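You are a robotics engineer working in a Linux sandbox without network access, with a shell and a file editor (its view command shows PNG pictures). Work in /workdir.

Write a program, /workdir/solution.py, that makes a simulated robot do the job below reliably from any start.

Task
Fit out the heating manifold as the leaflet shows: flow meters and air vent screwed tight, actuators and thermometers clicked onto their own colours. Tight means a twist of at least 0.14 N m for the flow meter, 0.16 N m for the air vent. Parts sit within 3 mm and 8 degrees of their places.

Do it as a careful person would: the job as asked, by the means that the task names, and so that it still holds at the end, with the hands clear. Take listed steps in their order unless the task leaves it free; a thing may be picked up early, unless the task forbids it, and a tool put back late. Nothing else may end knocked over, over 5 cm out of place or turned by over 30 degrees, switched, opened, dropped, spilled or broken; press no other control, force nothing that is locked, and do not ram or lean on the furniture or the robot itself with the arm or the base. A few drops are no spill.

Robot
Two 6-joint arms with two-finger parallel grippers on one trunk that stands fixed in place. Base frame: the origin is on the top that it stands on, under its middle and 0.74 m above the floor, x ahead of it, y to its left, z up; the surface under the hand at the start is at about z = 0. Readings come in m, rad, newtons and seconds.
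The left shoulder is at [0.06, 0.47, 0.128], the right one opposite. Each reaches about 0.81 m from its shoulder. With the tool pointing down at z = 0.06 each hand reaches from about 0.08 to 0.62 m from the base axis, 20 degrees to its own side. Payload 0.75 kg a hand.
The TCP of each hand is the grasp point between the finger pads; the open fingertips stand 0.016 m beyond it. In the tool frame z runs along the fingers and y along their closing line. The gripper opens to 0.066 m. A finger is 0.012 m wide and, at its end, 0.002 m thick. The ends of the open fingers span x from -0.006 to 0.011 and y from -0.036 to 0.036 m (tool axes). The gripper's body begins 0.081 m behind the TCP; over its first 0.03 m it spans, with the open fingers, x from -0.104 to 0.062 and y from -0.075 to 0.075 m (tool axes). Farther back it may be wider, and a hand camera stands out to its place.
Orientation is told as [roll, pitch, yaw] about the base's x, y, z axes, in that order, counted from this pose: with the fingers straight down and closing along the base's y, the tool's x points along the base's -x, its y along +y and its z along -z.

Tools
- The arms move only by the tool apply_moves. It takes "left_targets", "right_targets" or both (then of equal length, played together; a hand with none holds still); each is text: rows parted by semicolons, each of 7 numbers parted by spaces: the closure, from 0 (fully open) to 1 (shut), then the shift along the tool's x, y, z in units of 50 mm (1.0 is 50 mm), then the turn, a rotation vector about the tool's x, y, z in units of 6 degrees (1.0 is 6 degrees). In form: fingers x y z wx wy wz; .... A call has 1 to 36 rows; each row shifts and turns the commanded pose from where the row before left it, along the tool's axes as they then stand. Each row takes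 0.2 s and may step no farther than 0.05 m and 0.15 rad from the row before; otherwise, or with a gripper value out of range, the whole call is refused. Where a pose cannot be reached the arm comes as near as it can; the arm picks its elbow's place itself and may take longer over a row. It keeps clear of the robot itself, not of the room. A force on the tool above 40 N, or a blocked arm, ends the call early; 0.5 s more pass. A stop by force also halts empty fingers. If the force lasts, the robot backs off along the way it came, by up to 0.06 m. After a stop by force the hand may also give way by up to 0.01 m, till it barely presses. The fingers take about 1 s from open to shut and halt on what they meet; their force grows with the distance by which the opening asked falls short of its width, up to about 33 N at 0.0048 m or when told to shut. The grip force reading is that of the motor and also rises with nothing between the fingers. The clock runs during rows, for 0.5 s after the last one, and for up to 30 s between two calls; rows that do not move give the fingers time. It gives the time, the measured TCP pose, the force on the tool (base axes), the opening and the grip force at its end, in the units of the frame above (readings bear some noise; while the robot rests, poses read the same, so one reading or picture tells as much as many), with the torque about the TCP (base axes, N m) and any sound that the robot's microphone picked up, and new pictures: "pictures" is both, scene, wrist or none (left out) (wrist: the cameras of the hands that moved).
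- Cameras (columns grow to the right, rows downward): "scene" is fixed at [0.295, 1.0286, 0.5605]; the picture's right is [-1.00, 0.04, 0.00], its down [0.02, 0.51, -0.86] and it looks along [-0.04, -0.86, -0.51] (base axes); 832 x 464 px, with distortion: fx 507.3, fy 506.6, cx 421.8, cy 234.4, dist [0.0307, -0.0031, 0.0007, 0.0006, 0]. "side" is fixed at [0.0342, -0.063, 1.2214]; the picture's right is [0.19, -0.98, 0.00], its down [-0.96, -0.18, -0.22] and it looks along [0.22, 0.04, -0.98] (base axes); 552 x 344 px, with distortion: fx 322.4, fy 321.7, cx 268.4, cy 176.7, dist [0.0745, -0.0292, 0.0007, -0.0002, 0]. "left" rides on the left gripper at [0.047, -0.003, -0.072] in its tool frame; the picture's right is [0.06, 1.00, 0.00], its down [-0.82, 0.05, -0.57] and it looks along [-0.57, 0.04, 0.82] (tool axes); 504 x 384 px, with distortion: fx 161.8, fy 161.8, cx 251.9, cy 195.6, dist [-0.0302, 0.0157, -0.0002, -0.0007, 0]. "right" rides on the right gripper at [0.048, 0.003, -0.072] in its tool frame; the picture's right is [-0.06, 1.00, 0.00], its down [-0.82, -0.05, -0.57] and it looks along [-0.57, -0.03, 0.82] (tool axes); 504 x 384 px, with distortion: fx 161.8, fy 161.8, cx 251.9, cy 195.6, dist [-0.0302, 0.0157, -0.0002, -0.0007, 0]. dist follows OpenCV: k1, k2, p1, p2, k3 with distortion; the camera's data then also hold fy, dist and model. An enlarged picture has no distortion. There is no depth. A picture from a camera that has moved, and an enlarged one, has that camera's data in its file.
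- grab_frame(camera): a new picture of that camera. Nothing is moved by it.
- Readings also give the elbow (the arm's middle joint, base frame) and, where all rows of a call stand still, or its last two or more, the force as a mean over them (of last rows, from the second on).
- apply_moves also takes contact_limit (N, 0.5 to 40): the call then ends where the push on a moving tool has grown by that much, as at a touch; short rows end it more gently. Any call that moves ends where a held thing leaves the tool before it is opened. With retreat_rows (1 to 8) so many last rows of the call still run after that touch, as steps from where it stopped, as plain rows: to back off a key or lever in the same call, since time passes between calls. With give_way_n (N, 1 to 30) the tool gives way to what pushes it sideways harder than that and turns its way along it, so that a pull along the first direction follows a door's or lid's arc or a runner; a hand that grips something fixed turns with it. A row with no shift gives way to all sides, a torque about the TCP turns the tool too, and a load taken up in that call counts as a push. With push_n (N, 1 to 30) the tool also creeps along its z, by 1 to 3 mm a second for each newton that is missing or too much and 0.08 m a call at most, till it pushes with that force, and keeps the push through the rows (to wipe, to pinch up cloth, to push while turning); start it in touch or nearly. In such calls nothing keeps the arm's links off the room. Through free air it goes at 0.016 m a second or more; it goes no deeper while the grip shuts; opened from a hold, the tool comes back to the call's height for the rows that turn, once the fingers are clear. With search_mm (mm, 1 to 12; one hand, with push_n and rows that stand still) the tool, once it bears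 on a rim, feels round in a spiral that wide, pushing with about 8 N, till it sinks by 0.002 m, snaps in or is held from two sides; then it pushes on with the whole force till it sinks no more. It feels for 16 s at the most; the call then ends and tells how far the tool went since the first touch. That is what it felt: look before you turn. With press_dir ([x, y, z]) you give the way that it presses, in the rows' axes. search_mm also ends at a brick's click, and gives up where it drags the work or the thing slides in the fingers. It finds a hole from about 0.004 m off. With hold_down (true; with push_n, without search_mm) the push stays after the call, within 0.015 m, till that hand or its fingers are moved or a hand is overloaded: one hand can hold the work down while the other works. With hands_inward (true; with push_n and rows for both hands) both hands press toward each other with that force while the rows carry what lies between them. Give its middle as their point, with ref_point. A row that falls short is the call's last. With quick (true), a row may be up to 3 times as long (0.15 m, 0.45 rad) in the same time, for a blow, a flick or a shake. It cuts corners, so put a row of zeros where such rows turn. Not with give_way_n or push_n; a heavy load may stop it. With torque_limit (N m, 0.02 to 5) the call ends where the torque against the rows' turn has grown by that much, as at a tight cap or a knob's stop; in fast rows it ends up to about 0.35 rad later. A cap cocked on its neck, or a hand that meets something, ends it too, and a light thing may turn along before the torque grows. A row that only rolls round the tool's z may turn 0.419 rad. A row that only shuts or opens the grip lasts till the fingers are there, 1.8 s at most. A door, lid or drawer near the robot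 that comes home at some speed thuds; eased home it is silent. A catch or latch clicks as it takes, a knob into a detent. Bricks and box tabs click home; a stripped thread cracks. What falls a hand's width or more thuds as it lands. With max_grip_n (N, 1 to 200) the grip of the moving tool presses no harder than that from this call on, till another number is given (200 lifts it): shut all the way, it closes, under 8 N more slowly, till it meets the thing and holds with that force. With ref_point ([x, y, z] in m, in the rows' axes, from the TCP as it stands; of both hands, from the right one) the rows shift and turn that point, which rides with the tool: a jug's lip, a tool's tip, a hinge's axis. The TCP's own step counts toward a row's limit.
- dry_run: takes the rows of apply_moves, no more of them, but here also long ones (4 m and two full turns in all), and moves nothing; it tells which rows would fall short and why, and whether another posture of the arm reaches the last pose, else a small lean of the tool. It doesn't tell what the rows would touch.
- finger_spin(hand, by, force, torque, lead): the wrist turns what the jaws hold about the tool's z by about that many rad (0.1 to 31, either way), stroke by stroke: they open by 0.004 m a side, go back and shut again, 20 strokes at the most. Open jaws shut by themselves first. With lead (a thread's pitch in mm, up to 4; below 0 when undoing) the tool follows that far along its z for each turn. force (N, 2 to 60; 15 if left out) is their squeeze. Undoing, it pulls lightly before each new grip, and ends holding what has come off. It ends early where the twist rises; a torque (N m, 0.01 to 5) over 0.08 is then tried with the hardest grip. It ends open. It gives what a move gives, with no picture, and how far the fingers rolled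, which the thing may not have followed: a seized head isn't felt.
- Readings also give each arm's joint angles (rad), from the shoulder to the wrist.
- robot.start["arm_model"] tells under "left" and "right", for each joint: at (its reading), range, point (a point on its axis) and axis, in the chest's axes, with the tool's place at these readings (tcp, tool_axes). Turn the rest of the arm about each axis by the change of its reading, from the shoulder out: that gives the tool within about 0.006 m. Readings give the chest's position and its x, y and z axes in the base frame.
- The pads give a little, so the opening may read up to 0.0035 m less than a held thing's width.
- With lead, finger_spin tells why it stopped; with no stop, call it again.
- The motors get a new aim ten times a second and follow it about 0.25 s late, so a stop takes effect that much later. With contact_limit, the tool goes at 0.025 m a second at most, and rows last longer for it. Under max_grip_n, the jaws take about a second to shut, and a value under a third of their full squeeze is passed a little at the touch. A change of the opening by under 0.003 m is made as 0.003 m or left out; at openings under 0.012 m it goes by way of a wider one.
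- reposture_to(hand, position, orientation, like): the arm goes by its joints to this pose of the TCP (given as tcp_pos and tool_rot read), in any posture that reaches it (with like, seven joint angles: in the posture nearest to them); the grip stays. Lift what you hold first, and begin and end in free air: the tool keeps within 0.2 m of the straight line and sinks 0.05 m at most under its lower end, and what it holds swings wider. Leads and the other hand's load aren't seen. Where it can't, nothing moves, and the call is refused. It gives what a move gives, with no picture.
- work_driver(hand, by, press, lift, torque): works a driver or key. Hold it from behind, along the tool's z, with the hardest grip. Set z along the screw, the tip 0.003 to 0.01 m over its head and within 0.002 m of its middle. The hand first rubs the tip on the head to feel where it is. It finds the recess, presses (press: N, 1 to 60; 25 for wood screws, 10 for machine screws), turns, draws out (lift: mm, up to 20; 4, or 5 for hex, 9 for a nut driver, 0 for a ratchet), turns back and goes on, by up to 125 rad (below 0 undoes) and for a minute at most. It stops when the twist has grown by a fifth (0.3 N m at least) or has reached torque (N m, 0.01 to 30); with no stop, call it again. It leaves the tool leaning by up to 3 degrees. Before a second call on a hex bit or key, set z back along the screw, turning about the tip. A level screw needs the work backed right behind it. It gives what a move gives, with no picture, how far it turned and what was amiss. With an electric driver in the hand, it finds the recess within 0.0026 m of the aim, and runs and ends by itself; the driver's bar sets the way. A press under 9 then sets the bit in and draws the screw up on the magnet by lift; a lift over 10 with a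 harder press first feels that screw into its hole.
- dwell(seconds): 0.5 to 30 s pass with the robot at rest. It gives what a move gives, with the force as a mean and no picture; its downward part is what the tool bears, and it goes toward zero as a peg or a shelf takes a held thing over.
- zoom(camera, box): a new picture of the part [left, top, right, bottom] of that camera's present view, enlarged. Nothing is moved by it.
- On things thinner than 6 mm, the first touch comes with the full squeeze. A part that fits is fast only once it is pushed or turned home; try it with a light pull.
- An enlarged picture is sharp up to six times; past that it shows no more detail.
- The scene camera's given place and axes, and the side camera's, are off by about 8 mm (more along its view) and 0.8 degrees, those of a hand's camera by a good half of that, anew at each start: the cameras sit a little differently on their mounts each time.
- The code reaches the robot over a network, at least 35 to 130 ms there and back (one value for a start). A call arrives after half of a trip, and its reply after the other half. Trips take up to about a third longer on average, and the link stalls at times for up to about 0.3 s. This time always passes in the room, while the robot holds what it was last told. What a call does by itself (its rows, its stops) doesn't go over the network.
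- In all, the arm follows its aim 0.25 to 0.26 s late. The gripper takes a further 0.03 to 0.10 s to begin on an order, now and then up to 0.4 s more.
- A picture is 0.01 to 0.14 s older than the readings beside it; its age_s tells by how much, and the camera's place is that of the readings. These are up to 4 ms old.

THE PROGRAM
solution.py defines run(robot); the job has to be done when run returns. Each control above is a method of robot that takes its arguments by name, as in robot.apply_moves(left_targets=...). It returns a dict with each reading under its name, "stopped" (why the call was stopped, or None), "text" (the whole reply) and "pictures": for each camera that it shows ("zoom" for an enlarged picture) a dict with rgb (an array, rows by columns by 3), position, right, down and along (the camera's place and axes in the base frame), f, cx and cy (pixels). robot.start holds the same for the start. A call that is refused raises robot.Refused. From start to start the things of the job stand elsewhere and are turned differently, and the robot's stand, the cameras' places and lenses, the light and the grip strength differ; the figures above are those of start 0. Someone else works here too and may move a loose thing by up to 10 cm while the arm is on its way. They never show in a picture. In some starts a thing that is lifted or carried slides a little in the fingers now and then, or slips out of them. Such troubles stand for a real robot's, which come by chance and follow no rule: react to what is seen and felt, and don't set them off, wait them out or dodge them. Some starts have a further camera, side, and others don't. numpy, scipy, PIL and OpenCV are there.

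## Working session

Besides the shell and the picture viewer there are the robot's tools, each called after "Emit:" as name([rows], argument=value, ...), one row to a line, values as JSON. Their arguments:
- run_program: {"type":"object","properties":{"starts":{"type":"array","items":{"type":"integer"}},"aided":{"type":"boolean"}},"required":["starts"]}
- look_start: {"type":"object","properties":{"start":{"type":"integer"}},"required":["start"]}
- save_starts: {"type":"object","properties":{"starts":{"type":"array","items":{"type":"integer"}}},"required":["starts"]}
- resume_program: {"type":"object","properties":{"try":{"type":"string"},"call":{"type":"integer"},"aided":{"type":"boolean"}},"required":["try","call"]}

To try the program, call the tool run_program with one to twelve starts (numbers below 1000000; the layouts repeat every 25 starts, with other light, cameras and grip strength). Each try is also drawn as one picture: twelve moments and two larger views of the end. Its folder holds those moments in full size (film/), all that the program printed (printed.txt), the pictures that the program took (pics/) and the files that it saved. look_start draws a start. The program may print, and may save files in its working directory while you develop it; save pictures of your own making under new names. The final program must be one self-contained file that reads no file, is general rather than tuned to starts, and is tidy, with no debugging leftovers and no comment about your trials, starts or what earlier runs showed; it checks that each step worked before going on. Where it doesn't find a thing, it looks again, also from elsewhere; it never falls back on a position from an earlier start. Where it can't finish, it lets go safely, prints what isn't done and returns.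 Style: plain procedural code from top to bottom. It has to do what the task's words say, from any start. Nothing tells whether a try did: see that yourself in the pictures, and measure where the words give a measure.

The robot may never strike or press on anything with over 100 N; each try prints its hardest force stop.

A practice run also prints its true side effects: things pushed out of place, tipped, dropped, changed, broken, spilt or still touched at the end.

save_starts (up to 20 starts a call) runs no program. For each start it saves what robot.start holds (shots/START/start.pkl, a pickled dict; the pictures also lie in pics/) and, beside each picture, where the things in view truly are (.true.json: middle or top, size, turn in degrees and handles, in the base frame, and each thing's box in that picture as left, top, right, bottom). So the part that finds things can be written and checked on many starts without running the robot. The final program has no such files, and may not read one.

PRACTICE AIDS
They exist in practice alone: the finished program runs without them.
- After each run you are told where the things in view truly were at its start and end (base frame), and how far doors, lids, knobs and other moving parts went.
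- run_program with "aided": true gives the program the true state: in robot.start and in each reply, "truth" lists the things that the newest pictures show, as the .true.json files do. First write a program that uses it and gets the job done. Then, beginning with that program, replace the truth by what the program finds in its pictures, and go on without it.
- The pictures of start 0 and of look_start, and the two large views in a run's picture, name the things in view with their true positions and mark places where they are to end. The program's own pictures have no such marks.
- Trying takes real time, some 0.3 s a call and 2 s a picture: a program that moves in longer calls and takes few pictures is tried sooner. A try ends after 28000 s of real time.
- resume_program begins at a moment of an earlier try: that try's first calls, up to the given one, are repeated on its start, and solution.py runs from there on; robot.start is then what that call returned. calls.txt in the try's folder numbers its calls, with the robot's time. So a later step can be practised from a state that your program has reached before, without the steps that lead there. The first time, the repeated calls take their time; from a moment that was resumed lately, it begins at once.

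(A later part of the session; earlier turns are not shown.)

View /workdir/runs/042_start72/film.png

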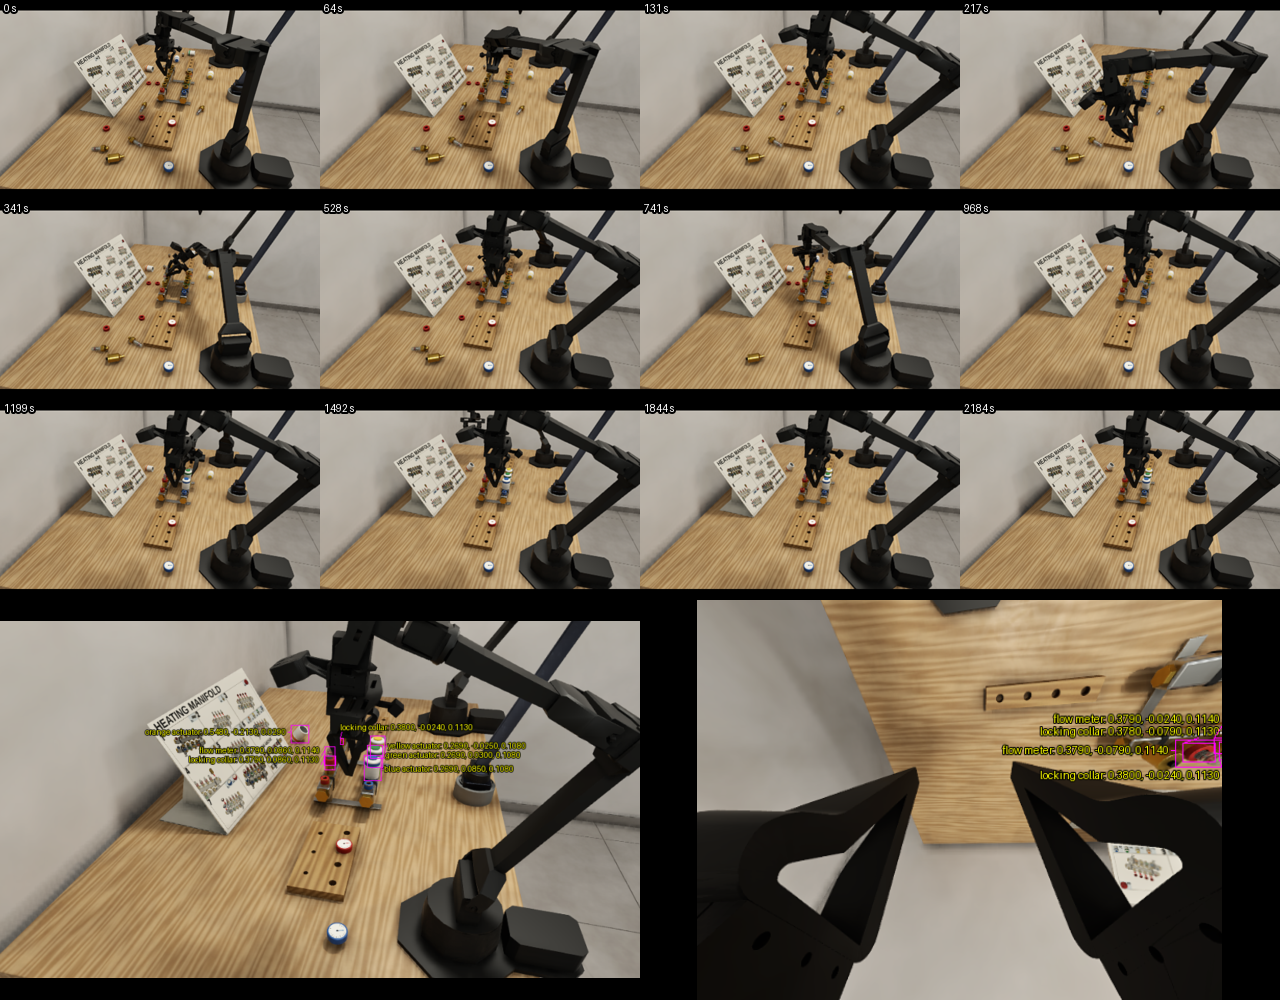

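```bash
cd /workdir && ls runs/042_start72 runs/042_start72/film; ls runs/042_start72/pics | wc -l; ls runs/042_start72/pics | tail -60 | tr '\n' ' '; cat runs/042_start72/printed.txt; head -c 600 runs/042_start72/calls.txt; ls src dev
```

```text
runs/042_start72:
calls.txt
film
film.png
pics
printed.txt
solution.py

runs/042_start72/film:
00_0s.png
01_64s.png
02_131s.png
03_217s.png
04_341s.png
05_528s.png
06_741s.png
07_968s.png
08_1199s.png
09_1492s.png
10_1844s.png
11_2184s.png
464
914_zoom.json 914_zoom.png 916_zoom.json 916_zoom.png 918_zoom.json 918_zoom.png 920_zoom.json 920_zoom.png 922_zoom.json 922_zoom.png 924_zoom.json 924_zoom.png 928_zoom.json 928_zoom.png 930_zoom.json 930_zoom.png 934_zoom.json 934_zoom.png 938_zoom.json 938_zoom.png 940_zoom.json 940_zoom.png 945_zoom.json 945_zoom.png 947_zoom.json 947_zoom.png 951_zoom.json 951_zoom.png 954_zoom.json 954_zoom.png 956_zoom.json 956_zoom.png 959_zoom.json 959_zoom.png 961_zoom.json 961_zoom.png 964_zoom.json 964_zoom.png 966_zoom.json 966_zoom.png 969_zoom.json 969_zoom.png 971_zoom.json 971_zoom.png 974_zoom.json 974_zoom.png 979_zoom.json 979_zoom.png 983_zoom.json 983_zoom.png 987_zoom.json 987_zoom.png 989_zoom.json 989_zoom.png 991_zoom.json 991_zoom.png 994_zoom.json 994_zoom.png 997_zoom.json 997_zoom.png Stopped: the orange actuator could not be fitted: the part is not seen where it was.
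Not done: orange actuator, red thermometer, blue thermometer.
1 2.0 s apply_moves
2 4.2 s apply_moves
3 4.3 s zoom
4 6.6 s apply_moves
5 6.7 s zoom
6 13.1 s apply_moves
7 14.3 s apply_moves
8 14.4 s zoom
9 17.4 s apply_moves
10 17.4 s zoom
11 25.6 s apply_moves
12 29.0 s apply_moves
13 29.1 s zoom
14 37.2 s apply_moves
15 39.4 s apply_moves
16 39.5 s zoom
17 42.3 s apply_moves
18 42.4 s zoom
19 50.5 s apply_moves
20 52.3 s apply_moves
21 52.4 s zoom
22 58.5 s apply_moves
23 58.5 s zoom
24 63.5 s apply_moves
25 63.5 s zoom
26 69.7 s apply_moves
27 73.2 s apply_moves
28 74.4 s apply_moves
29 74.5 s zoom
30 76.3 s apply_moves
31 76.4 s zoom
32 83.8 s apply_dev:
ba.py
ba0.pkl
ba4.pkl
ba9.pkl
base0.py
build.py
cal0.py
d0.py
man0.py
mont.py
refine.py
rp.py
same.py
shapes0.py
spy.py
t_aim.py
t_ba.py
t_find.py
t_fine.py
t_fine2.py
t_k.py
t_orbit.py
t_plan.py
t_play.py
t_tones.py
v0.py
x1.py
x2.py
x3.py
x4.py
x5.py
x6.py
x7.py

src:
a_head.py
b_geom.py
c_move.py
d_see.py
e_calib.py
f_find.py
g_plan.py
h_handle.py
i_mount.py
j_job.py
```

```bash
cd /workdir && ls runs/042_start72/pics/*.png | sed 's/.*\///' | sort -n | awk -F_ '$1>640' | tr '\n' ' '; echo; awk 'NR>=640 && NR<=800' runs/042_start72/calls.txt | awk '{printf "%s:%s:%s ", $1,$2,substr($4,1,5)}'; cat rx; cat dev/mont.py; cat dev/rp.py | head -60
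```

```text
642_zoom.png 644_zoom.png 650_zoom.png 666_zoom.png 668_zoom.png 675_zoom.png 690_zoom.png 705_zoom.png 707_zoom.png 713_zoom.png 726_zoom.png 730_zoom.png 738_zoom.png 740_zoom.png 743_zoom.png 745_zoom.png 748_zoom.png 752_zoom.png 754_zoom.png 757_zoom.png 760_zoom.png 763_zoom.png 765_zoom.png 768_zoom.png 770_zoom.png 774_zoom.png 776_zoom.png 779_zoom.png 781_zoom.png 784_zoom.png 786_zoom.png 789_zoom.png 791_zoom.png 796_zoom.png 799_zoom.png 802_zoom.png 804_zoom.png 808_zoom.png 810_zoom.png 812_zoom.png 814_zoom.png 817_zoom.png 822_zoom.png 826_zoom.png 828_zoom.png 830_zoom.png 833_zoom.png 837_zoom.png 839_zoom.png 841_zoom.png 844_zoom.png 846_zoom.png 849_zoom.png 853_zoom.png 858_zoom.png 861_zoom.png 864_zoom.png 867_zoom.png 870_zoom.png 872_zoom.png 874_zoom.png 876_zoom.png 878_zoom.png 880_zoom.png 882_zoom.png 884_zoom.png 886_zoom.png 888_zoom.png 890_zoom.png 894_zoom.png 897_zoom.png 900_zoom.png 903_zoom.png 906_zoom.png 908_zoom.png 910_zoom.png 912_zoom.png 914_zoom.png 916_zoom.png 918_zoom.png 920_zoom.png 922_zoom.png 924_zoom.png 928_zoom.png 930_zoom.png 934_zoom.png 938_zoom.png 940_zoom.png 945_zoom.png 947_zoom.png 951_zoom.png 954_zoom.png 956_zoom.png 959_zoom.png 961_zoom.png 964_zoom.png 966_zoom.png 969_zoom.png 971_zoom.png 974_zoom.png 979_zoom.png 983_zoom.png 987_zoom.png 989_zoom.png 991_zoom.png 994_zoom.png 997_zoom.png 1000_zoom.png 1003_zoom.png 1005_zoom.png 1007_zoom.png 1009_zoom.png 1013_zoom.png 1017_zoom.png 1019_zoom.png 1021_zoom.png 1025_zoom.png 1030_zoom.png 1032_zoom.png 1034_zoom.png 1037_zoom.png 1039_zoom.png 1043_zoom.png 1045_zoom.png 1048_zoom.png 1050_zoom.png 1052_zoom.png 1055_zoom.png 1058_zoom.png 1062_zoom.png 1064_zoom.png 1066_zoom.png 1068_zoom.png 1070_zoom.png 1073_zoom.png 1076_zoom.png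 1079_zoom.png 1082_zoom.png 1084_zoom.png 1089_zoom.png 
640:1200.8:apply 641:1202.2:apply 642:1203.4:apply 643:1204.6:apply 644:1209.4:apply 645:1213.8:apply 646:1215.3:apply 647:1216.7:apply 648:1218.3:apply 649:1220.1:apply 650:1220.2:zoom 651:1226.8:apply 652:1226.9:zoom 653:1228.6:apply 654:1229.8:apply 655:1231.2:apply 656:1233.0:apply 657:1239.0:apply 658:1239.1:zoom 659:1240.7:apply 660:1241.7:apply 661:1243.1:apply 662:1244.3:apply 663:1245.4:apply 664:1250.0:apply 665:1254.2:apply 666:1255.8:apply 667:1257.4:apply 668:1258.8:apply 669:1260.2:apply 670:1261.8:apply 671:1261.8:zoom 672:1272.3:apply 673:1273.5:apply 674:1273.5:zoom 675:1275.1:apply 676:1276.2:apply 677:1277.8:apply 678:1280.4:apply 679:1281.8:apply 680:1284.2:apply 681:1286.2:apply 682:1286.2:zoom 683:1294.4:apply 684:1294.5:zoom 685:1299.4:apply 686:1302.8:apply 687:1302.9:zoom 688:1313.0:apply 689:1313.1:zoom 690:1316.3:apply 691:1328.8:apply 692:1328.8:zoom 693:1333.4:apply 694:1339.8:apply 695:1339.8:zoom 696:1351.6:apply 697:1351.7:zoom 698:1354.2:apply 699:1359.0:apply 700:1359.1:zoom 701:1370.6:apply 702:1371.8:apply 703:1371.9:zoom 704:1375.1:apply 705:1380.1:apply 706:1380.1:zoom 707:1389.0:apply 708:1389.0:zoom 709:1391.7:apply 710:1396.1:apply 711:1396.2:zoom 712:1406.8:apply 713:1406.9:zoom 714:1410.1:apply 715:1414.8:apply 716:1414.8:zoom 717:1425.2:apply 718:1425.3:zoom 719:1427.8:apply 720:1432.8:apply 721:1432.9:zoom 722:1444.7:apply 723:1444.8:zoom 724:1450.0:apply 725:1454.0:apply 726:1454.1:zoom 727:1463.3:apply 728:1463.4:zoom 729:1469.2:apply 730:1473.8:apply 731:1473.9:zoom 732:1484.9:apply 733:1485.0:zoom 734:1488.8:apply 735:1492.3:apply 736:1493.5:apply 737:1493.5:zoom 738:1503.0:apply 739:1504.2:apply 740:1504.3:zoom 741:1507.9:apply 742:1512.5:apply 743:1512.6:zoom 744:1525.1:apply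 745:1525.2:zoom 746:1528.5:apply 747:1535.7:apply 748:1536.9:apply 749:1537.0:zoom 750:1542.8:apply 751:1542.8:zoom 752:1549.1:apply 753:1549.1:zoom 754:1554.7:apply 755:1554.8:zoom 756:1561.3:apply 757:1562.5:apply 758:1562.6:zoom 759:1568.0:apply 760:1574.5:apply 761:1575.6:apply 762:1575.7:zoom 763:1582.1:apply 764:1583.0:apply 765:1586.3:apply 766:1586.4:zoom 767:1589.7:apply 768:1589.8:zoom 769:1592.5:apply 770:1592.6:zoom 771:1596.8:apply 772:1602.6:apply 773:1602.7:zoom 774:1608.8:apply 775:1609.6:apply 776:1612.6:apply 777:1612.7:zoom 778:1614.9:apply 779:1615.0:zoom 780:1619.8:apply 781:1619.8:zoom 782:1628.3:apply 783:1629.5:apply 784:1629.6:zoom 785:1635.0:apply 786:1635.0:zoom 787:1638.0:apply 788:1640.6:apply 789:1640.7:zoom 790:1643.5:apply 791:1649.2:apply 792:1650.4:apply 793:1650.5:zoom 794:1656.3:apply 795:1657.1:apply 796:1659.7:apply 797:1659.7:zoom 798:1662.3:apply 799:1665.7:apply 800:1665.8:zoom #!/bin/sh
# runs a script inside the replay namespace
PYTHONPATH=/workdir/dev:$PYTHONPATH exec python3 -c "
import sys
exec(open('/workdir/dev/rp.py').read())
sys.argv=sys.argv[1:]
exec(compile(open(sys.argv[0]).read(),sys.argv[0],'exec'))" "$@"
import sys, cv2, numpy as np
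def mont(ims, cols, out='/tmp/a.png', w=None, labels=None):
    ims=[cv2.imread(i) if isinstance(i,str) else i for i in ims]
    w=w or ims[0].shape[1]
    ims=[cv2.resize(i,(w,int(round(i.shape[0]*w/i.shape[1]))),interpolation=cv2.INTER_AREA) for i in ims]
    h=max(i.shape[0] for i in ims)
    ims=[np.vstack([i,np.zeros((h-i.shape[0],w,3),np.uint8)]) for i in ims]
    if labels:
        for i,l in zip(ims,labels): cv2.putText(i,l,(3,13),0,.45,(0,0,0),3); cv2.putText(i,l,(3,13),0,.45,(0,255,255),1)
    while len(ims)%cols: ims.append(np.zeros_like(ims[0]))
    cv2.imwrite(out,np.vstack([np.hstack(ims[r:r+cols]) for r in range(0,len(ims),cols)]))
if __name__=='__main__':
    cols=int(sys.argv[1]); w=int(sys.argv[2]); fs=sys.argv[3:]
    mont(fs,cols,w=w,labels=[f.split('/')[-1][:-4] for f in fs])
def plot(x,y,title='',line=False,size=260):
    im=np.full((size,size,3),255,np.uint8); x,y=np.array(x,float),np.array(y,float)
    u=np.int32(np.column_stack([20+(x-x.min())/(np.ptp(x)+1e-9)*(size-30),size-20-(y-y.min())/(np.ptp(y)+1e-9)*(size-45)]))
    if line: cv2.polylines(im,[u],False,(200,180,150),1)
    for p in u: cv2.circle(im,tuple(map(int,p)),2,(160,0,0),-1)
    cv2.putText(im,f'{title} y {y.min():.2f}..{y.max():.2f}',(3,12),0,.4,(0,0,0)); cv2.putText(im,f'x {x.min():.1f}..{x.max():.1f}',(3,size-4),0,.4,(0,0,0)); cv2.rectangle(im,(0,0),(size,size),(0,0,0)); return im
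import sys, glob, pickle; sys.path[:0]=['/workdir/dev']
from mont import mont
_t=''.join(open(f).read() for f in sorted(glob.glob('/workdir/src/*.py')))
if 'def run(' not in _t: _t+='\ndef run(robot): pass\n'
open('/tmp/sol_dev.py','w').write(_t+open('/workdir/dev/spy.py').read())
exec(compile(open('/tmp/sol_dev.py').read(),'/tmp/sol_dev.py','exec'))
_D['dir']='/tmp/rp'; _os.makedirs('/tmp/rp',exist_ok=True); D=_D
def stream(path):
    f=open(path,'rb')
    while True:
        try: yield pickle.load(f)
        except EOFError: return
def rdir(n): return glob.glob(f'/workdir/runs/{n}*')[-1]
def dec(p): return dict(p,rgb=cv2.imdecode(p['rgb'],1)) if p['rgb'].ndim<3 else p
def load(run):
    run=rdir(run); calls=list(stream(run+'/calls.pkl')); views={v['n']:v for v in stream(run+'/views.pkl')}
    class R0: start=calls[0][2]
    def view(n,errors=None):
        v=views[n]; arm=make_arm(R0,v['side']) if 'pictures' in R0.start and v['side'] in R0.start['pictures'] else dict(pickle.load(open(glob.glob(run+'/job_*.pkl')[0],'rb'))['arms'][v['side']=='right'])
        arm.update(q=v['q'],gap=v['gap'],errors=v['errors'] if errors is None else errors[v['side']],held=v['held'])
        class R1:
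            def zoom(**k): return dict(pictures=dict(zoom=dec(calls[n][2]['pictures']['zoom'])))
        arm['robot']=R1; D['n']=n; return arm,look(arm,np.zeros(3),.1)
    return calls,views,view
class Replay:
    """feeds logged replies to the program, whatever it asks"""
    def __init__(s,run): s.calls=list(stream(rdir(run)+'/calls.pkl')); s.start=s.calls[0][2]; s.Refused=ValueError; D['n']=0
    def __getattr__(s,name):
        def call(**k):
            D['n']+=1; nm,kk,r=s.calls[D['n']]; assert nm==name,(D['n'],nm,name)
            return dict(r,pictures={c:dec(p) for c,p in r['pictures'].items()})
        return call
def keep_view(arm,view): view['n']=D['n']
def dbg(pattern,cols=3,w=600,run=None):
    fs=sorted(sum([glob.glob((rdir(run) if run else '/tmp/rp')+'/dbg/'+p) for p in pattern.split()],[])); mont(fs,cols,w=w,labels=[f.split('/')[-1][:-4] for f in fs])
import time, os
def dataset(r):
    calls,views,view=load(r); job=pickle.load(open(rdir(r)+'/job_cal2.pkl','rb')); err={a['side']:a['errors'] for a in job['arms']}
    ns=[int(l.split()[-1]) for l in open(rdir(r)+'/out.txt') if 'survey' in l]
    job['furniture']=[]
    return job,calls,lambda n: view(n,err),ns,views
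def ortho(view,o,u,v,w,h,res=.001):
    a,b=np.meshgrid(np.arange(w)*res,np.arange(h)*res); P=np.array(o)+a[...,None]*np.array(u)+b[...,None]*np.array(v)
    px=np.float32(project(view,P)); return cv2.remap(view['rgb'][...,::-1].copy(),px[...,0],px[...,1],cv2.INTER_CUBIC)
SETS=['011_start6']+['012_start%d'%k for k in (1,2,3,5,7)]
```

```bash
cd /workdir && cat src/f_find.py
```

```text
# ---------------------------------------------------------------- finding the leaflet and the loose parts

SEARCH_LEVEL = .015
SEARCH_SPOTS = np.column_stack(grid(np.arange(0, .7, .02), np.arange(-.76, .7, .02), [SEARCH_LEVEL]))


def find_leaflet(job):
    """Finds the leaflet's foot as the near edge of a wide white patch behind the manifold."""
    centre, white, tried = job["manifold"][0] * [1, 1, 0] + [.24, 0, 0], 0, []
    x, y = np.meshgrid(np.arange(-60, 61) * CELL, np.arange(-140, 141) * CELL)
    headings = np.radians(np.arange(-18, 19, 1.5))
    for count, arm in enumerate(job["arms"][::-1] * 3):
        view = view_from_above(job, arm, centre + SHOULDERS[arm["side"]] * [0, .3, 0] - [.03, 0, 0], .33, .3, tried)
        if not view:
            continue
        plan = plan_view(job, view, centre, .46, 0)
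        white = white + np.maximum(plan["maps"]["white"], plan["maps"]["grey"])
        scores = []
        for heading in headings:
            behind, along = x * np.cos(heading) + y * np.sin(heading), abs(y * np.cos(heading) - x * np.sin(heading))
            edge = np.where((behind > 0) & (along < .215), 1, -1) * (abs(behind) < .025) * (along < .25)
            scores.append(cv2.matchTemplate(np.clip(white, -1, 1), np.float32(edge / abs(edge).sum()), cv2.TM_CCORR))
        k, row, column = np.unravel_index(np.argmax(scores), np.shape(scores))
        note("leaflet", scores[k][row, column], np.degrees(headings[k]), (plan["corner"] + np.add([column, row], [60, 140]) * CELL) * 1000)  #dbg
        if count and scores[k][row, column] > .7:
            job["leaflet"] = leaflet_body(spot_of(plan, [column + 60, row + 140]), headings[k], .225)
            return
    raise Trouble("the leaflet is not found")


def match_holes(dark, holes):
    """Where these holes best fit a map of dark spots: the mean and the least darkness, the map's cell, and the heading."""
    margin, options = 48, []
    span = len(dark) - 2 * margin
    for heading in np.radians(np.arange(-24, 25, 1.5)):
        cells = np.round(np.array(holes) / 1000 @ about(2, heading)[:2, :2].T / CELL).astype(int) + margin
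        layers = np.array([dark[row:row + span, column:column + span] for column, row in cells])
        row, column = np.unravel_index(layers.sum(0).argmax(), (span, span))
        darkness = layers[:, row, column]
        options.append((darkness.mean(), darkness.min(), (column + margin, row + margin), heading))
    return max(options)


def find_rack(job, number):
    """Finds a wooden rack beside the manifold by its holes."""
    place, half, holes = RACKS[number]
    centre, dark, tried = job["manifold"][0] * [1, 1, 0] + [*np.divide(place, 1000), RACK_HEIGHT], 0, []
    off = np.hypot(*np.mgrid[-6:7, -6:7]) * CELL
    for count in range(4):
        view = view_from_above(job, nearer_arm(job, centre), centre, .26, .17, tried)
        if not view:
            continue
        plan = plan_view(job, without_fixtures(job, view), centre, .2, RACK_HEIGHT)
        around = cv2.erode(plan["light"], np.uint8(abs(off - .011) < .001))
        dark = np.maximum(dark, cv2.GaussianBlur(np.clip(around - plan["light"], 0, 1), (0, 0), 1.5))
        mean, least, cell, heading = match_holes(dark, holes)
        note("rack", mean, least, (plan["corner"] + np.multiply(cell, CELL) - centre[:2]) * 1000, np.degrees(heading))  #dbg
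        if least > .15 or (count == 3 and mean > .2):
            body = box(spot_of(plan, cell), [*np.divide(half, 1000), RACK_HEIGHT], about(2, heading))
            job["racks"][number] = dict(body, slack=.001)
            return


def without_fixtures(job, view):
    """The view with all that is tall and in its place masked out."""
    masked = view["masked"].copy()
    hulls = [hull_of(part) for part in job["parts"] if "port" in part]
    for body in fixed_bodies(job):
        half = body["half"]
        if len(half) == 3:
            corners = np.column_stack(grid(*[[-1, 1]] * 3)) * half
        else:
            angle, end = grid(np.arange(12) * np.pi / 6, [-1, 1])
            corners = np.column_stack([half[0] * np.cos(angle), half[0] * np.sin(angle), half[1] * end])
        hulls.append(np.maximum(body["centre"] + corners @ body["R"].T, [-9, -9, 0]))
    for hull in hulls:
        paint_hull(view, masked, hull, 1)
    return dict(view, masked=masked)


def looks_of(shape, R):
    """How the points of the skin look in these axes. Steel mirrors the table unless it faces upward."""
    _, normals, _, looks = shape["skin"]
    return np.where(np.char.startswith(looks, "steel"), np.where(normals @ R[2] > .4, "grey", "steel"), looks)


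def stamp(plan, part, half):
    """For each look of the part, how much it would cover of the plan's cells round the part's middle."""
    shape, R = SHAPES[part["name"]], frame_of(part["axis"])
    (points, normals, areas, _), looks = shape["skin"], looks_of(shape, R)
    eye = (plan["eye"] - part["foot"]) @ R
    facing = (normals * unit(eye - points)).sum(1)
    seen = (facing > 0) & (looks != "steel")
    seen[seen] = ~hidden(shape, points[seen], eye)
    points, looks = part["foot"] + points[seen] @ R.T, looks[seen]
    rays = unit(plan["eye"] - points)
    flat = points - rays * ((points[:, 2] - plan["level"]) / rays[:, 2])[:, None]
    columns, rows = np.clip(np.round((flat - middle(part))[:, :2] / CELL).astype(int) + half, 0, 2 * half).T
    cells, weights, size = rows * (2 * half + 1) + columns, (facing * areas)[seen] / rays[:, 2] / CELL ** 2, 2 * half + 1
    return {look: np.float32(np.bincount(cells[looks == look], weights[looks == look], size * size)).reshape(size, size)
            for look in set(looks)}


def guesses_at(job, plan, row, column, names, slack=0):
    """The resting parts whose colours would best explain the plan within slack cells of this one."""
    half, reach = 24, 14
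    inner = slice(half - reach, half + reach + 1)
    windows = {look: np.pad(cells, half + reach)[row:row + 2 * (half + reach) + 1, column:column + 2 * (half + reach) + 1]
               for look, cells in plan["maps"].items()}
    spot, guesses = spot_of(plan, [column, row]), []
    levels = [0] + [RACK_HEIGHT] * any(distance_to(rack, spot) < .005 for rack in job["racks"].values())
    for name in names:
        if (windows.get(name.split()[0], windows["brass"] * 0 + 1) > 0).sum() < 12:
            continue
        for lean, level in zip(*grid(RESTS[name.split()[-1]], levels)):
            best = -np.inf, None
            for heading in np.arange(20) * np.pi / 10 if lean % 180 else [0]:
                part = raised(resting(name, np.radians(lean), heading, spot), level)
                cells = stamp(plan, part, half)
                score = sum(cv2.matchTemplate(windows[look], weights, cv2.TM_CCORR) for look, weights in cells.items())
                covered = cv2.dilate(cv2.GaussianBlur(sum(cells.values()), (0, 0), 1.2), np.ones((2 * slack + 1,) * 2))
                score = np.where(covered[::-1, ::-1][inner, inner] > .3, score, -np.inf)
                shift = np.subtract(np.unravel_index(score.argmax(), score.shape)[::-1], reach) * CELL
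                if score.max() > best[0]:
                    best = score.max(), dict(part, foot=part["foot"] + [*shift, 0])
            guesses.append(best)
    most = max([score for score, _ in guesses] + [20])
    return [part for score, part in sorted(guesses, key=lambda guess: -guess[0])[:5] if score > .7 * most]


def colour_match(job, view, part):
    """From -1 to 1, how well the picture's colours suit the part, its own colour, and wood round it."""
    shape, R = SHAPES[part["name"]], frame_of(part["axis"])
    (points, normals, areas, _), looks = shape["skin"], looks_of(shape, R)
    eye = (view["p"] - part["foot"]) @ R
    weights = np.maximum((normals * unit(eye - points)).sum(1), 0) * areas
    weights *= ~hidden(shape, points, eye) & (looks != "steel")
    pixels = project(view, part["foot"] + points @ R.T)
    rim = cv2.convexHull(np.float32(pixels))[:, 0]
    rim = np.linspace(rim, np.roll(rim, 1, 0), 4).reshape(-1, 2)
    rim = rim + unit(rim - pixels.mean(0)) * .006 * view["f"] / norm(middle(part) - view["p"])
    pixels, looks = np.vstack([pixels, rim])[None], np.append(looks, ["wood"] * len(rim))
    weights = np.append(weights, [1e-5] * len(rim)) * unmasked(view, pixels)[0]
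    alike = likeness(sample(tones_of(job, view), pixels)[0])
    suits = sum(np.where(looks == look, values, 0) for look, values in alike.items())
    regions = looks != "wood", looks == part["name"].split()[0], looks == "wood"
    return [(suits * weights)[region].sum() / (weights[region].sum() + 1e-5) for region in regions]


def overlap(part, other):
    return norm(middle(other) - middle(part)) < .022


def measure_loose(job, view, part, slack):
    """The part as this picture shows it near its supposed pose, with the trust that it deserves.

    Of parts that differ only in colour it is the one that all pictures so far speak for.
    """
    others = [other for other in job["parts"] if not overlap(part, other)]
    for reach, spread in ((slack, [slack, slack, .001, .06, .06, .2]), (.0015, [.002, .002, .0015, .06, .06, .1])):
        found = fit(view, [part], middle(part), spread, reach, others, rounds=6)
        part = found["things"][0]
    matches = {name: colour_match(job, view, dict(part, name=name)) for name in NAMES if name.split()[-1] == kind_of(part)}
    votes = {name: part.get("votes", {part["name"]: .1}).get(name, 0) + match[1] for name, match in matches.items()}
    name = max(votes, key=votes.get)
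    whole, own, around = matches[name]
    trust = found["quality"] + .6 * whole + .5 * min(own, 0) + .3 * min(around, 0) - 8 / (found["points"] + 8)
    part = dict(part, info=(found["quality"], found["points"], whole, own, around))  #dbg
    return dict(part, name=name, votes=votes, trust=trust, sure=trust > 1 or part.get("sure", False),
                detail=view["f"] / norm(middle(part) - view["p"]))


def best_of(job, view, guesses, slack):
    """The guess that the picture bears out best. A middling one is tried again a little along its axis."""
    found = [measure_loose(job, view, guess, slack) for guess in guesses]
    for part in sorted(found, key=lambda part: -part["trust"])[:2]:
        if part["trust"] > .4 and max(other["trust"] for other in found) < 1.05 and abs(part["axis"][2]) < .7:
            for shift in np.outer([-.006, .006], part["axis"] * [1, 1, 0]):
                found.append(measure_loose(job, view, dict(part, foot=part["foot"] + shift), .002))
    return max(found, key=lambda part: part["trust"], default=dict(trust=-1))


def well_seen(view, points):
    """Which of these points on the table the view shows steeply and finely enough, and with room round them."""
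    ring = np.array([[0, 0, 0], [.025, 0, 0], [-.025, 0, 0], [0, .025, 0], [0, -.025, 0]])
    clear = unmasked(view, project(view, points[:, None] + ring)).all(1)
    return clear & (unit(view["p"] - points)[:, 2] > .68) & ((points - view["p"]) @ view["R"][:, 2] / view["f"] < .0014)


def review_parts(job, view, plan, aim):
    """Measures the known loose parts anew and forgets those that are gone. Returns those that the view bears out."""
    borne_out = []
    for part in [part for part in job["parts"] if "port" not in part and in_sight(view, part)]:
        found, in_full_view = best_of(job, view, [part], .004), part is aim or well_seen(view, middle(part)[None])[0]
        column, row = np.round((middle(part)[:2] - plan["corner"]) / CELL).astype(int)
        if found["trust"] < 1 and in_full_view and 0 <= min(row, column) <= max(row, column) < len(plan["seen"]):
            fresh = best_of(job, view, guesses_at(job, plan, row, column, [part["name"]], 6), .003)
            lead = 0 if found["trust"] < .65 else .3 if found["sure"] else .1
            found = fresh if fresh["trust"] > found["trust"] + lead else found
        if "name" in found: note("again", part["name"], found["trust"], np.array(found["info"]), (middle(found) - middle(part)) * 1000)  #dbg
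        if found["trust"] > .65 and (in_full_view or found["detail"] > .8 * part["detail"]):
            part.update(found)
            borne_out.append(found)
        elif found["trust"] < .45 and in_full_view:
            forget(job, part)
    return borne_out


def lure_of(plan):
    """A map of how much each cell looks like a part with table round it."""
    colours = [cells for look, cells in plan["maps"].items() if look not in ("black", "glass", "wood")]
    table = cv2.morphologyEx(np.uint8(plan["maps"]["wood"] > .3), cv2.MORPH_OPEN, np.ones((7, 7), np.uint8))
    table = cv2.morphologyEx(table, cv2.MORPH_CLOSE, cv2.getStructuringElement(cv2.MORPH_ELLIPSE, (45, 45)))
    return cv2.GaussianBlur(np.maximum(np.max(colours, 0), 0) * table, (0, 0), 2)


def note_parts(job, view, centre, half, aim=None):
    """Brings the list of loose parts up to date with what the view shows round the centre."""
    view = without_fixtures(job, view)
    plan = plan_view(job, view, centre, half, SEARCH_LEVEL)
    borne_out, lure = review_parts(job, view, plan, aim), lure_of(plan)
    x, y = np.meshgrid(*(plan["corner"][:, None] + np.arange(len(lure)) * CELL))
    pixels = project(view, np.dstack([x, y, np.full(lure.shape, SEARCH_LEVEL)]))
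    for _ in range(20):
        taken = np.uint8(depth_map(dict(view, masked=0 * view["masked"]), job["parts"]) < 9)
        lure *= sample(cv2.dilate(taken, np.ones((9, 9), np.uint8)), pixels) == 0
        row, column = np.unravel_index(lure.argmax(), lure.shape)
        if lure[row, column] < .45:
            break
        cv2.circle(lure, (int(column), int(row)), 8, 0, -1)
        names = lacking([part for part in job["parts"] if "port" in part])
        found = best_of(job, view, guesses_at(job, plan, row, column, names), .003)
        if "name" in found: note("found", found["name"], found["trust"], np.array(found["info"]), middle(found) * 1000, found["axis"])  #dbg
        if found["trust"] > .65 and all(found["trust"] > rival["trust"] for rival in borne_out if overlap(rival, found)):
            job["parts"] = [part for part in job["parts"] if "port" in part or not overlap(part, found)] + [found]
            borne_out.append(found)
    show(view, job["parts"], "parts")  #dbg
    return view


def forget(job, part):
    job["parts"] = [other for other in job["parts"] if other is not part]


def loose_parts(job, name):
    return [part for part in job["parts"] if part["name"] == name and "port" not in part]


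def lacking(parts):
    """The names of which the kit has more than there are among these parts."""
    return [name for name in NAMES if sum(part["name"] == name for part in parts) < KIT.count(name)]


def survey(job, centre=None):
    """Looks over the table, from round the centre outward, till all parts of the kit are known."""
    tried = []
    for room in (.035, .012):
        unseen = np.min([distance_to(body, SEARCH_SPOTS) for body in fixed_bodies(job)], 0) > room
        unseen &= np.min([norm(SEARCH_SPOTS - shoulder) for shoulder in SHOULDERS.values()], 0) < .74
        while unseen.sum() > 3:
            if not lacking(job["parts"]):
                return
            spots = SEARCH_SPOTS[unseen]
            crowd = np.exp(-(norm(spots[:, None] - spots) / .12) ** 2).sum(1)
            if centre is None:
                own_side = spots[:, 1] * SHOULDERS[job["busy"]][1] > 0
                target = spots[(np.minimum(crowd, 70) * np.where(own_side, 1, .15)).argmax()]
            else:
                target = spots[(np.minimum(crowd, 20) / (.1 + norm(spots - centre))).argmax()]
            view = view_from_above(job, nearer_arm(job, target), target, .3, .23, tried)
            unseen &= norm(SEARCH_SPOTS - target) > .035
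            if view:
                unseen &= ~well_seen(note_parts(job, view, target, .3), SEARCH_SPOTS)
```

```bash
cd /workdir && cat src/h_handle.py src/j_job.py
```

```text
# ---------------------------------------------------------------- picking and laying down

def settle(arm, held, goal, aside, above, tries):
    """Brings the foot of what the tool holds to the goal, correcting for what the joints' friction leaves.

    It tries again while the foot is farther aside or above than this, or too low.
    """
    p, R = pose_for(held, goal, tool_pose(arm)[1])
    for _ in range(tries):
        reply = slide(arm, p, R, rest=1, pace=.5)
        miss = miss_of(arm, held, goal)
        note("  settle", miss * 1000)  #dbg
        if reply["stopped"] or (miss[2] > .003 and reply[arm["side"] + "_contact_force"][2] > 25):
            arm["shunned"].append(arm["q"])
            raise Trouble("the hand has met something")
        if norm(miss[:2]) < aside and -max(.001, above / 2) < miss[2] < above:
            return
    if tries > 1 and norm(miss) > .008:
        arm["shunned"].append(joints_for(arm, p, R))
        raise Trouble("the hand does not get to its place")


def miss_of(arm, held, goal):
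    return moved(held, *tool_pose(arm))["foot"] - goal["foot"]


def push_in(arm, held, goal, depth, stride, forces, limit=36):
    """Pushes what the tool holds down toward the goal till it is this near or clicks.

    The next of the forces, each a push and a sideways shake, is only used while it sticks, and only
    if the force reading is going to stay under the limit.
    """
    R, slack, level = tool_pose(arm)[1], arm["aim"] - arm["q"], 0
    slack[1] = JOINT_PLAY[1]
    slack = np.clip(slack, -JOINT_PLAY, JOINT_PLAY)
    miss = miss_of(arm, held, goal)
    while miss[2] > depth and level < len(forces):
        q = joints_for(arm, *pose_for(held, raised(goal, max(miss[2] - stride, 0)), R)) + slack
        if np.isnan(q).any():
            raise Trouble("the place is out of reach")
        force, shake = forces[level]
        angles = np.arange(6) * 2.6 + level
        sideways = np.column_stack([np.cos(angles), np.sin(angles), 0 * angles])[:6 * (shake > 0)] * shake
        reply = press(arm, q, held["foot"], np.vstack([sideways, np.zeros(3)]) - UP * force)
        before, miss = miss, miss_of(arm, held, goal)
        note("  push", force, shake, st(arm, goal, held))  #dbg
        level += before[2] - miss[2] < .0015
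        coming = reply[arm["side"] + "_contact_force"][2] + forces[min(level, len(forces) - 1)][0] - force
        if reply["stopped"] or clicked(reply) or coming > limit:
            break
    return miss


def come_close(job, arm, part, grasp, q):
    """Looks at the part once more from just above, and lowers the open fingers toward it."""
    planned, (p, R) = dict(part), tool_pose(arm, q)
    take_turn(job, arm)
    arm["closure"] = closure_for(grasp["width"] + SPARE_GAP)
    job["scene"] = middle(part)
    travel(job, arm, joints_for(arm, p + UP * PICK_RISE, R))
    failures = part.get("failures", 0)
    part.update(trust=0, failures=failures + 1)
    if "port" in part:
        inspect(job, arm, part)
    else:
        note_parts(job, look(arm, middle(part), .075), middle(part), .12, part)
        if part["trust"] < .8 - .1 * failures:
            arm["shunned"].append(q)
            raise Trouble("the part is not seen where it was")
    poses = np.array([q, joints_for(arm, *pose_for(grasp, part, R))])
    before, now = clearance(arm, poses, hand_balls(grasp["width"] + SPARE_GAP), obstacles(job, [part]))
    if (part["name"] != planned["name"] or norm(middle(part) - middle(planned)) > .008
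            or angle_between(part["axis"], planned["axis"]) > .12 or not now > min(before, .004) - .003):
        part["failures"] = failures + .3
        arm["shunned"] += [q] * (failures > 0)
        raise Trouble("the part does not lie as it was thought to")
    settle(arm, grasp, raised(part, .022), .002, .01, 1)


def drag(job, arm, part, grasp, q, shift):
    """Draws a lying part along the table under the fingertips, and looks where it has come to lie."""
    come_close(job, arm, part, grasp, q)
    settle(arm, grasp, raised(part, .005), .0015, .003, 3)
    push_in(arm, grasp, raised(part, -.004), .0005, .002, [(2, 0)])
    p, R = tool_pose(arm)
    follow(arm, line_to(arm, p + shift - UP * .003, R, joints_for(arm, p - UP * .003, R)), pace=.2)
    note("  dragged", (tool_pose(arm)[0] - p) * 1000, shift * 1000, arm["reply"][arm["side"] + "_contact_force"])  #dbg
    part.update({"foot": part["foot"] + (tool_pose(arm)[0] - p) * [1, 1, 0], "failures": 0, "hemmed in": 0})
    ease(arm)
    slide(arm, tool_pose(arm)[0] + UP * PICK_RISE, R, pace=.4)
    note_parts(job, look(arm, middle(part), .075), middle(part), .12, part)


def pick(job, arm, part, grasp, q):
    """Grips the part and lifts it."""
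    come_close(job, arm, part, grasp, q)
    settle(arm, grasp, part, .0015, .002, 3)
    set_fingers(arm, 0)
    held = seen_from(part, *tool_pose(arm))
    note("  gripped", arm["gap"] * 1000, arm["reply"][arm["side"] + "_gripper_force"], held["foot"] * 1000, held["axis"], grasp["foot"] * 1000)  #dbg
    arm["held"] = dict(solid(part["name"], held["foot"] * [1, 0, 1], unit(held["axis"] * [1, 0, 1])), width=grasp["width"])
    forget(job, part)
    if not has_grip(arm):
        arm["shunned"].append(q)
        arm["held"] = None
        raise Trouble("the fingers do not find the part")
    p, R = tool_pose(arm, q)
    slide(arm, p + UP * PICK_RISE, R, pace=.5, rest=1)
    check_grip(arm)


def has_grip(arm):
    return -.0036 < arm["gap"] - arm["held"]["width"] < .004


def check_grip(arm):
    if not has_grip(arm):
        raise Trouble("the part is not in the fingers as it should be")


def measure_held(arm, view):
    """Finds how the part lies in the fingers, searching wider if it has slid or swung."""
    p, R = tool_pose(arm)
    pad, expected = p + R @ [.002, 0, .006], moved(arm["held"], p, R)
    best = dict(things=[expected], merit=-1, roughly=0)
    for slips, swings in [([0], [0]), ([-.006, .006], [0]), (np.arange(-3, 4) * .004, np.arange(-4, 5) * .2),
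                          ([-.006, -.003, .003, .006], [-.1, 0, .1])]:
        held = best["things"][0] if len(swings) == 3 else expected
        for slip, swing in zip(*grid(slips, swings)):
            spin = turn(R[:, 1] * swing)
            found = dict(things=[moved(held, pad - spin @ (pad - held["axis"] * slip), spin)])
            for reach in (.002, .0007):
                found = fit(view, found["things"], pad, [.003, .001, .003, .03, .1, .03], reach, axes=R, rounds=5)
            now = found["things"][0]
            change = .3 * angle_between(now["axis"], expected["axis"]) + 5 * norm(middle(now) - middle(expected))
            best = max(best, dict(found, merit=found["quality"] - change), key=lambda found: found["merit"])
        if best["merit"] > .62:
            break
    held = seen_from(best["things"][0], p, R)
    note("  held", best["quality"], best["roughly"], best.get("points"), (held["foot"] - arm["held"]["foot"]) * 1000, np.degrees(np.cross(arm["held"]["axis"], held["axis"])))  #dbg
    if best["roughly"] > .5:
        arm["held"] = held
    return best["roughly"] > .5


def hover(job, arm, place, q, rise):
    """Carries the part to just over a place and measures it there. Returns the picture of both.

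    If the part has shifted in the fingers, the hand's way of holding it there is chosen anew.
    """
    for _ in range(3):
        goal = joints_for(arm, *pose_for(arm["held"], raised(place, rise), tool_pose(arm, q)[1]))
        travel(job, arm, goal)
        check_grip(arm)
        before = arm["held"]
        view = look(arm, np.vstack([hull_of(moved(before, *tool_pose(arm))), hull_of(raised(place, rise / 4))]), .012)
        if not measure_held(arm, view):
            raise Trouble("the part is not seen in the fingers")
        if norm(arm["held"]["foot"] - before["foot"]) < .004 and angle_between(arm["held"]["axis"], before["axis"]) < .1:
            return view
        scores, joints = ways_to_hold(arm, place, rise, bodies_round(job, place), [as_grasp(arm["held"])])
        if scores[0] < 0:
            break
        q = joints[0]
    raise Trouble("the part has shifted too far in the fingers")


def let_go(job, arm, part, rise):
    """Opens the fingers, notes the part as left there, and lifts the hand off it."""
    ease(arm)
    p, R = tool_pose(arm)
    set_fingers(arm, arm["held"]["width"] + SPARE_GAP)
    arm["held"] = None
    job["parts"] += [part] if part else []
    slide(arm, p + UP * rise, R, pace=.4, rest=0)


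def lay_down(job, arm, place, q):
    """Sets the held part on the table."""
    hover(job, arm, place, q, .035)
    settle(arm, arm["held"], raised(place, .005), .002, .004, 2)
    push_in(arm, arm["held"], raised(place, -.003), .0005, .002, [(2, 0)])
    let_go(job, arm, dict(place, detail=0), PICK_RISE)


def put_back(job, arm):
    """Sets the held part on a free spot of the table as it happens to be held, and lets go of it."""
    held = moved(arm["held"], *tool_pose(arm))
    for lean in np.radians([*RESTS[kind_of(held)], 0, 45]):
        for place in staging_places(job, held, arm, arm, lean):
            scores, joints = ways_to_hold(arm, place, .04, obstacles(job), [as_grasp(arm["held"])])
            if scores[0] > 0:
                travel(job, arm, joints_for(arm, *pose_for(arm["held"], raised(place, .04), tool_pose(arm, joints[0])[1])))
                push_in(arm, arm["held"], raised(place, -.02), .0005, .005, [(2, 0)])
                job["scene"] = middle(place)
                return let_go(job, arm, None, PICK_RISE)
    raise Trouble("no place to put the part back")


# ---------------------------------------------------------------- recovering

def back_off(job, arm):
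    """Takes the hand up and away from the work, and empties it."""
    if arm["pressing"]:
        ease(arm)
    if arm["held"] and arm["gap"] < .006:
        job["scene"], arm["held"] = tool_pose(arm)[0], None
    if not arm["held"] and arm["closure"] == 1:
        set_fingers(arm, arm["gap"] + .01)
    p = tool_pose(arm)[0]
    follow(arm, [risen(arm, arm["q"], min(p[2] + rise, .19)) for rise in (.015, .03, .06, .1)], pace=.5)
    if arm["held"]:
        put_back(job, arm)


def find_manifold_again(job):
    """Finds the manifold from above by its ports and all that is on them."""
    tried = []
    for arm in job["arms"] * 2:
        centre, R = job["manifold"]
        view = view_from_above(job, arm, centre, .24, .22, tried)
        if not view:
            continue
        starts = [(centre + [x, y, 0], R) for x, y in zip(*grid(*[np.arange(-2, 3) * .01] * 2))]
        headings = turn_of(R)[2] + np.radians(np.arange(-21, 22, 3))
        starts += [pose_of(ports) for ports in guess_ports(job, view, centre, .11, headings)]
        fits = []
        for spot, axes in starts:
            motion = np.concatenate([(spot - centre) * [1, 1, 0], turn_of(axes @ R.T) * UP])
            pivot = centre + motion[:3]
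            things = [moved(seen_from(thing, centre, R), pivot, turn(motion[3:]) @ R) for thing in fixtures(job)]
            found = fit(view, things, pivot, [.008, .008, .001, .004, .004, .06], .005, rounds=7)
            fits.append((found["quality"], motion + found["motion"]))
        quality, motion = max(fits, key=lambda entry: entry[0])
        note("manifold again", quality, motion * 1000)  #dbg
        if quality > .5:
            job["manifold moved"] = False
            return move_manifold(job, centre, motion)
    raise Trouble("the manifold is not found again")


def check_port(job, name, port):
    """Looks whether a part of this name stands on the port, and notes what is so."""
    part, tried = placed(job, name, port) or home_of(job, name, port), []
    forget(job, part)
    job["parts"].append(part)
    for _ in range(3):
        arm = nearer_arm(job, part["foot"])
        view = view_from_above(job, arm, middle(part), .14, .06, tried)
        try:
            if view and inspect(job, arm, part, view) and colour_match(job, view, part)[0] > .2:
                return
        except Trouble:
            if job["manifold moved"]:
                find_manifold_again(job)
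    forget(job, part)


def recover(job, name, port):
    """After a mishap, frees the hands and finds out where everything is."""
    for arm in job["arms"]:
        if not is_parked(arm):
            back_off(job, arm)
    job["surveyed"] = not lacking(job["parts"])
    if job["manifold moved"]:
        find_manifold_again(job)
    for number, rack in job["racks"].items():
        if distance_to(rack, job["scene"]) < .03:
            find_rack(job, number)
    at_port = norm((job["scene"] - home_of(job, name, port)["foot"])[:2]) < .04
    if placed(job, name, port) or (at_port and name in lacking(job["parts"])):
        check_port(job, name, port)
    job["surveyed"] = not lacking(job["parts"])
    survey(job, job["scene"] * [1, 1, 0])
    job["surveyed"] = True


# ---------------------------------------------------------------- the job

def prepare(job):
    """Calibrates both arms and finds everything on the table."""
    for arm in job["arms"]:
        calibrate_on_manifold(job, arm)
    note(job["manifold"][0] * 1000, "rings", job["rings"].ravel())  #dbg
    find_leaflet(job)
    for number in range(len(RACKS)):
        find_rack(job, number)
    survey(job)
    job["surveyed"] = True


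def steps_of(job):
    """The leaflet's steps, with each actuator on the seat whose ring has its colour."""
    colours = linear_sum_assignment(-job["rings"])[1]
    actuators = {4 + seat: f"{ACTUATOR_COLOURS[colour]} actuator" for seat, colour in enumerate(colours)}
    return [(actuators[port] if name == "actuator" else name, port) for name, port in STEPS]


def make_room(job, parts):
    """Takes a fresh look from above at parts that no grasp suits. A lying one that is still hemmed in is drawn clear."""
    for part in parts:
        part["hemmed in"] = part.get("hemmed in", 0) + 1
        for arm in job["arms"] if part["hemmed in"] > 1 and abs(part["axis"][2]) < .4 else ():
            worth, *plan = plan_drag(job, arm, part)
            note("drag", worth, plan[2:])  #dbg
            if worth > 0:
                return drag(job, arm, part, *plan)
        view = view_from_above(job, nearer_arm(job, middle(part)), middle(part), .2, .12, part.setdefault("looks", []))
        if view:
            note_parts(job, view, middle(part), .15, part)
    raise Trouble("no grasp brings it to its place")


def advance(job, name, port):
    """Does the next thing that this step needs. A part that stands crooked on its port is lifted off and set on anew."""
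    part = placed(job, name, port)
    if part and not part["crooked"]:
        return screw_tight(job, part) if kind_of(part) in SCREWED else press_home(job, part)
    parts, home = [part] if part else loose_parts(job, name), home_of(job, name, port)
    if not parts:
        raise Trouble(f"no {name} is found")
    plan = plan_carry(job, parts, home)
    if not plan:
        return make_room(job, parts)
    arm, part, place, grasp, q_pick, q_place = plan
    pick(job, arm, part, grasp, q_pick)
    if place is home:
        mount(job, arm, name, port, q_place)
    else:
        lay_down(job, arm, place, q_place)


def is_done(job, name, port):
    return bool(placed(job, name, port)) and placed(job, name, port)["fast"]


def do_step(job, name, port):
    """Works on one step till it is done, recovering from what goes wrong."""
    mishap, in_order = "it does not sit fast", True
    for arm in job["arms"]:
        arm["shunned"] = []
    for _ in range(30):
        if is_done(job, name, port):
            return
        note("=====", name, port, "t", max(arm["reply"]["time_s"] for arm in job["arms"]), "" if in_order else mishap); save_job(job, str(_D["n"]))  #dbg
        try:
            (advance if in_order else recover)(job, name, port)
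            in_order = True
        except (Trouble, job["arms"][0]["robot"].Refused) as trouble:
            mishap, in_order = trouble, False
    if not is_done(job, name, port):
        raise Trouble(f"the {name} could not be fitted: {mishap}")


def finish(job):
    """Empties the hands and parks both arms."""
    for arm in job["arms"]:
        try:
            if not is_parked(arm):
                back_off(job, arm)
                travel(job, arm, PARKED)
        except (Trouble, arm["robot"].Refused) as trouble:
            print(f"The {arm['side']} arm could not be parked: {trouble}.")


def run(robot):
    job = {"arms": [make_arm(robot, side) for side in SHOULDERS], "busy": None, "manifold": None, "manifold moved": False,
           "rings": np.zeros((4, 4)), "parts": [], "racks": {}, "surveyed": False, "scene": np.array([.3, 0, 0]),
           "wood": np.array([.23, .38, 5.1]), "leaflet": leaflet_body(np.array([.42, 0, 0]), 0, .45)}
    try:
        prepare(job)
        for name, port in steps_of(job):
            do_step(job, name, port)
    except (Trouble, robot.Refused) as trouble:
        print(f"Stopped: {trouble}.")
    finish(job)
    undone = [name for name, port in steps_of(job) if not is_done(job, name, port)]
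    print("Not done: " + ", ".join(undone) + "." if undone else "The manifold is fitted out.")
```

```bash
cd /workdir && python3 dev/mont.py 4 400 $(for n in 740 743 745 748 752 754 757 760 763 765 768 770 774 776 779 781; do echo runs/042_start72/pics/${n}_zoom.png; done)
```

```text
(no output)
```

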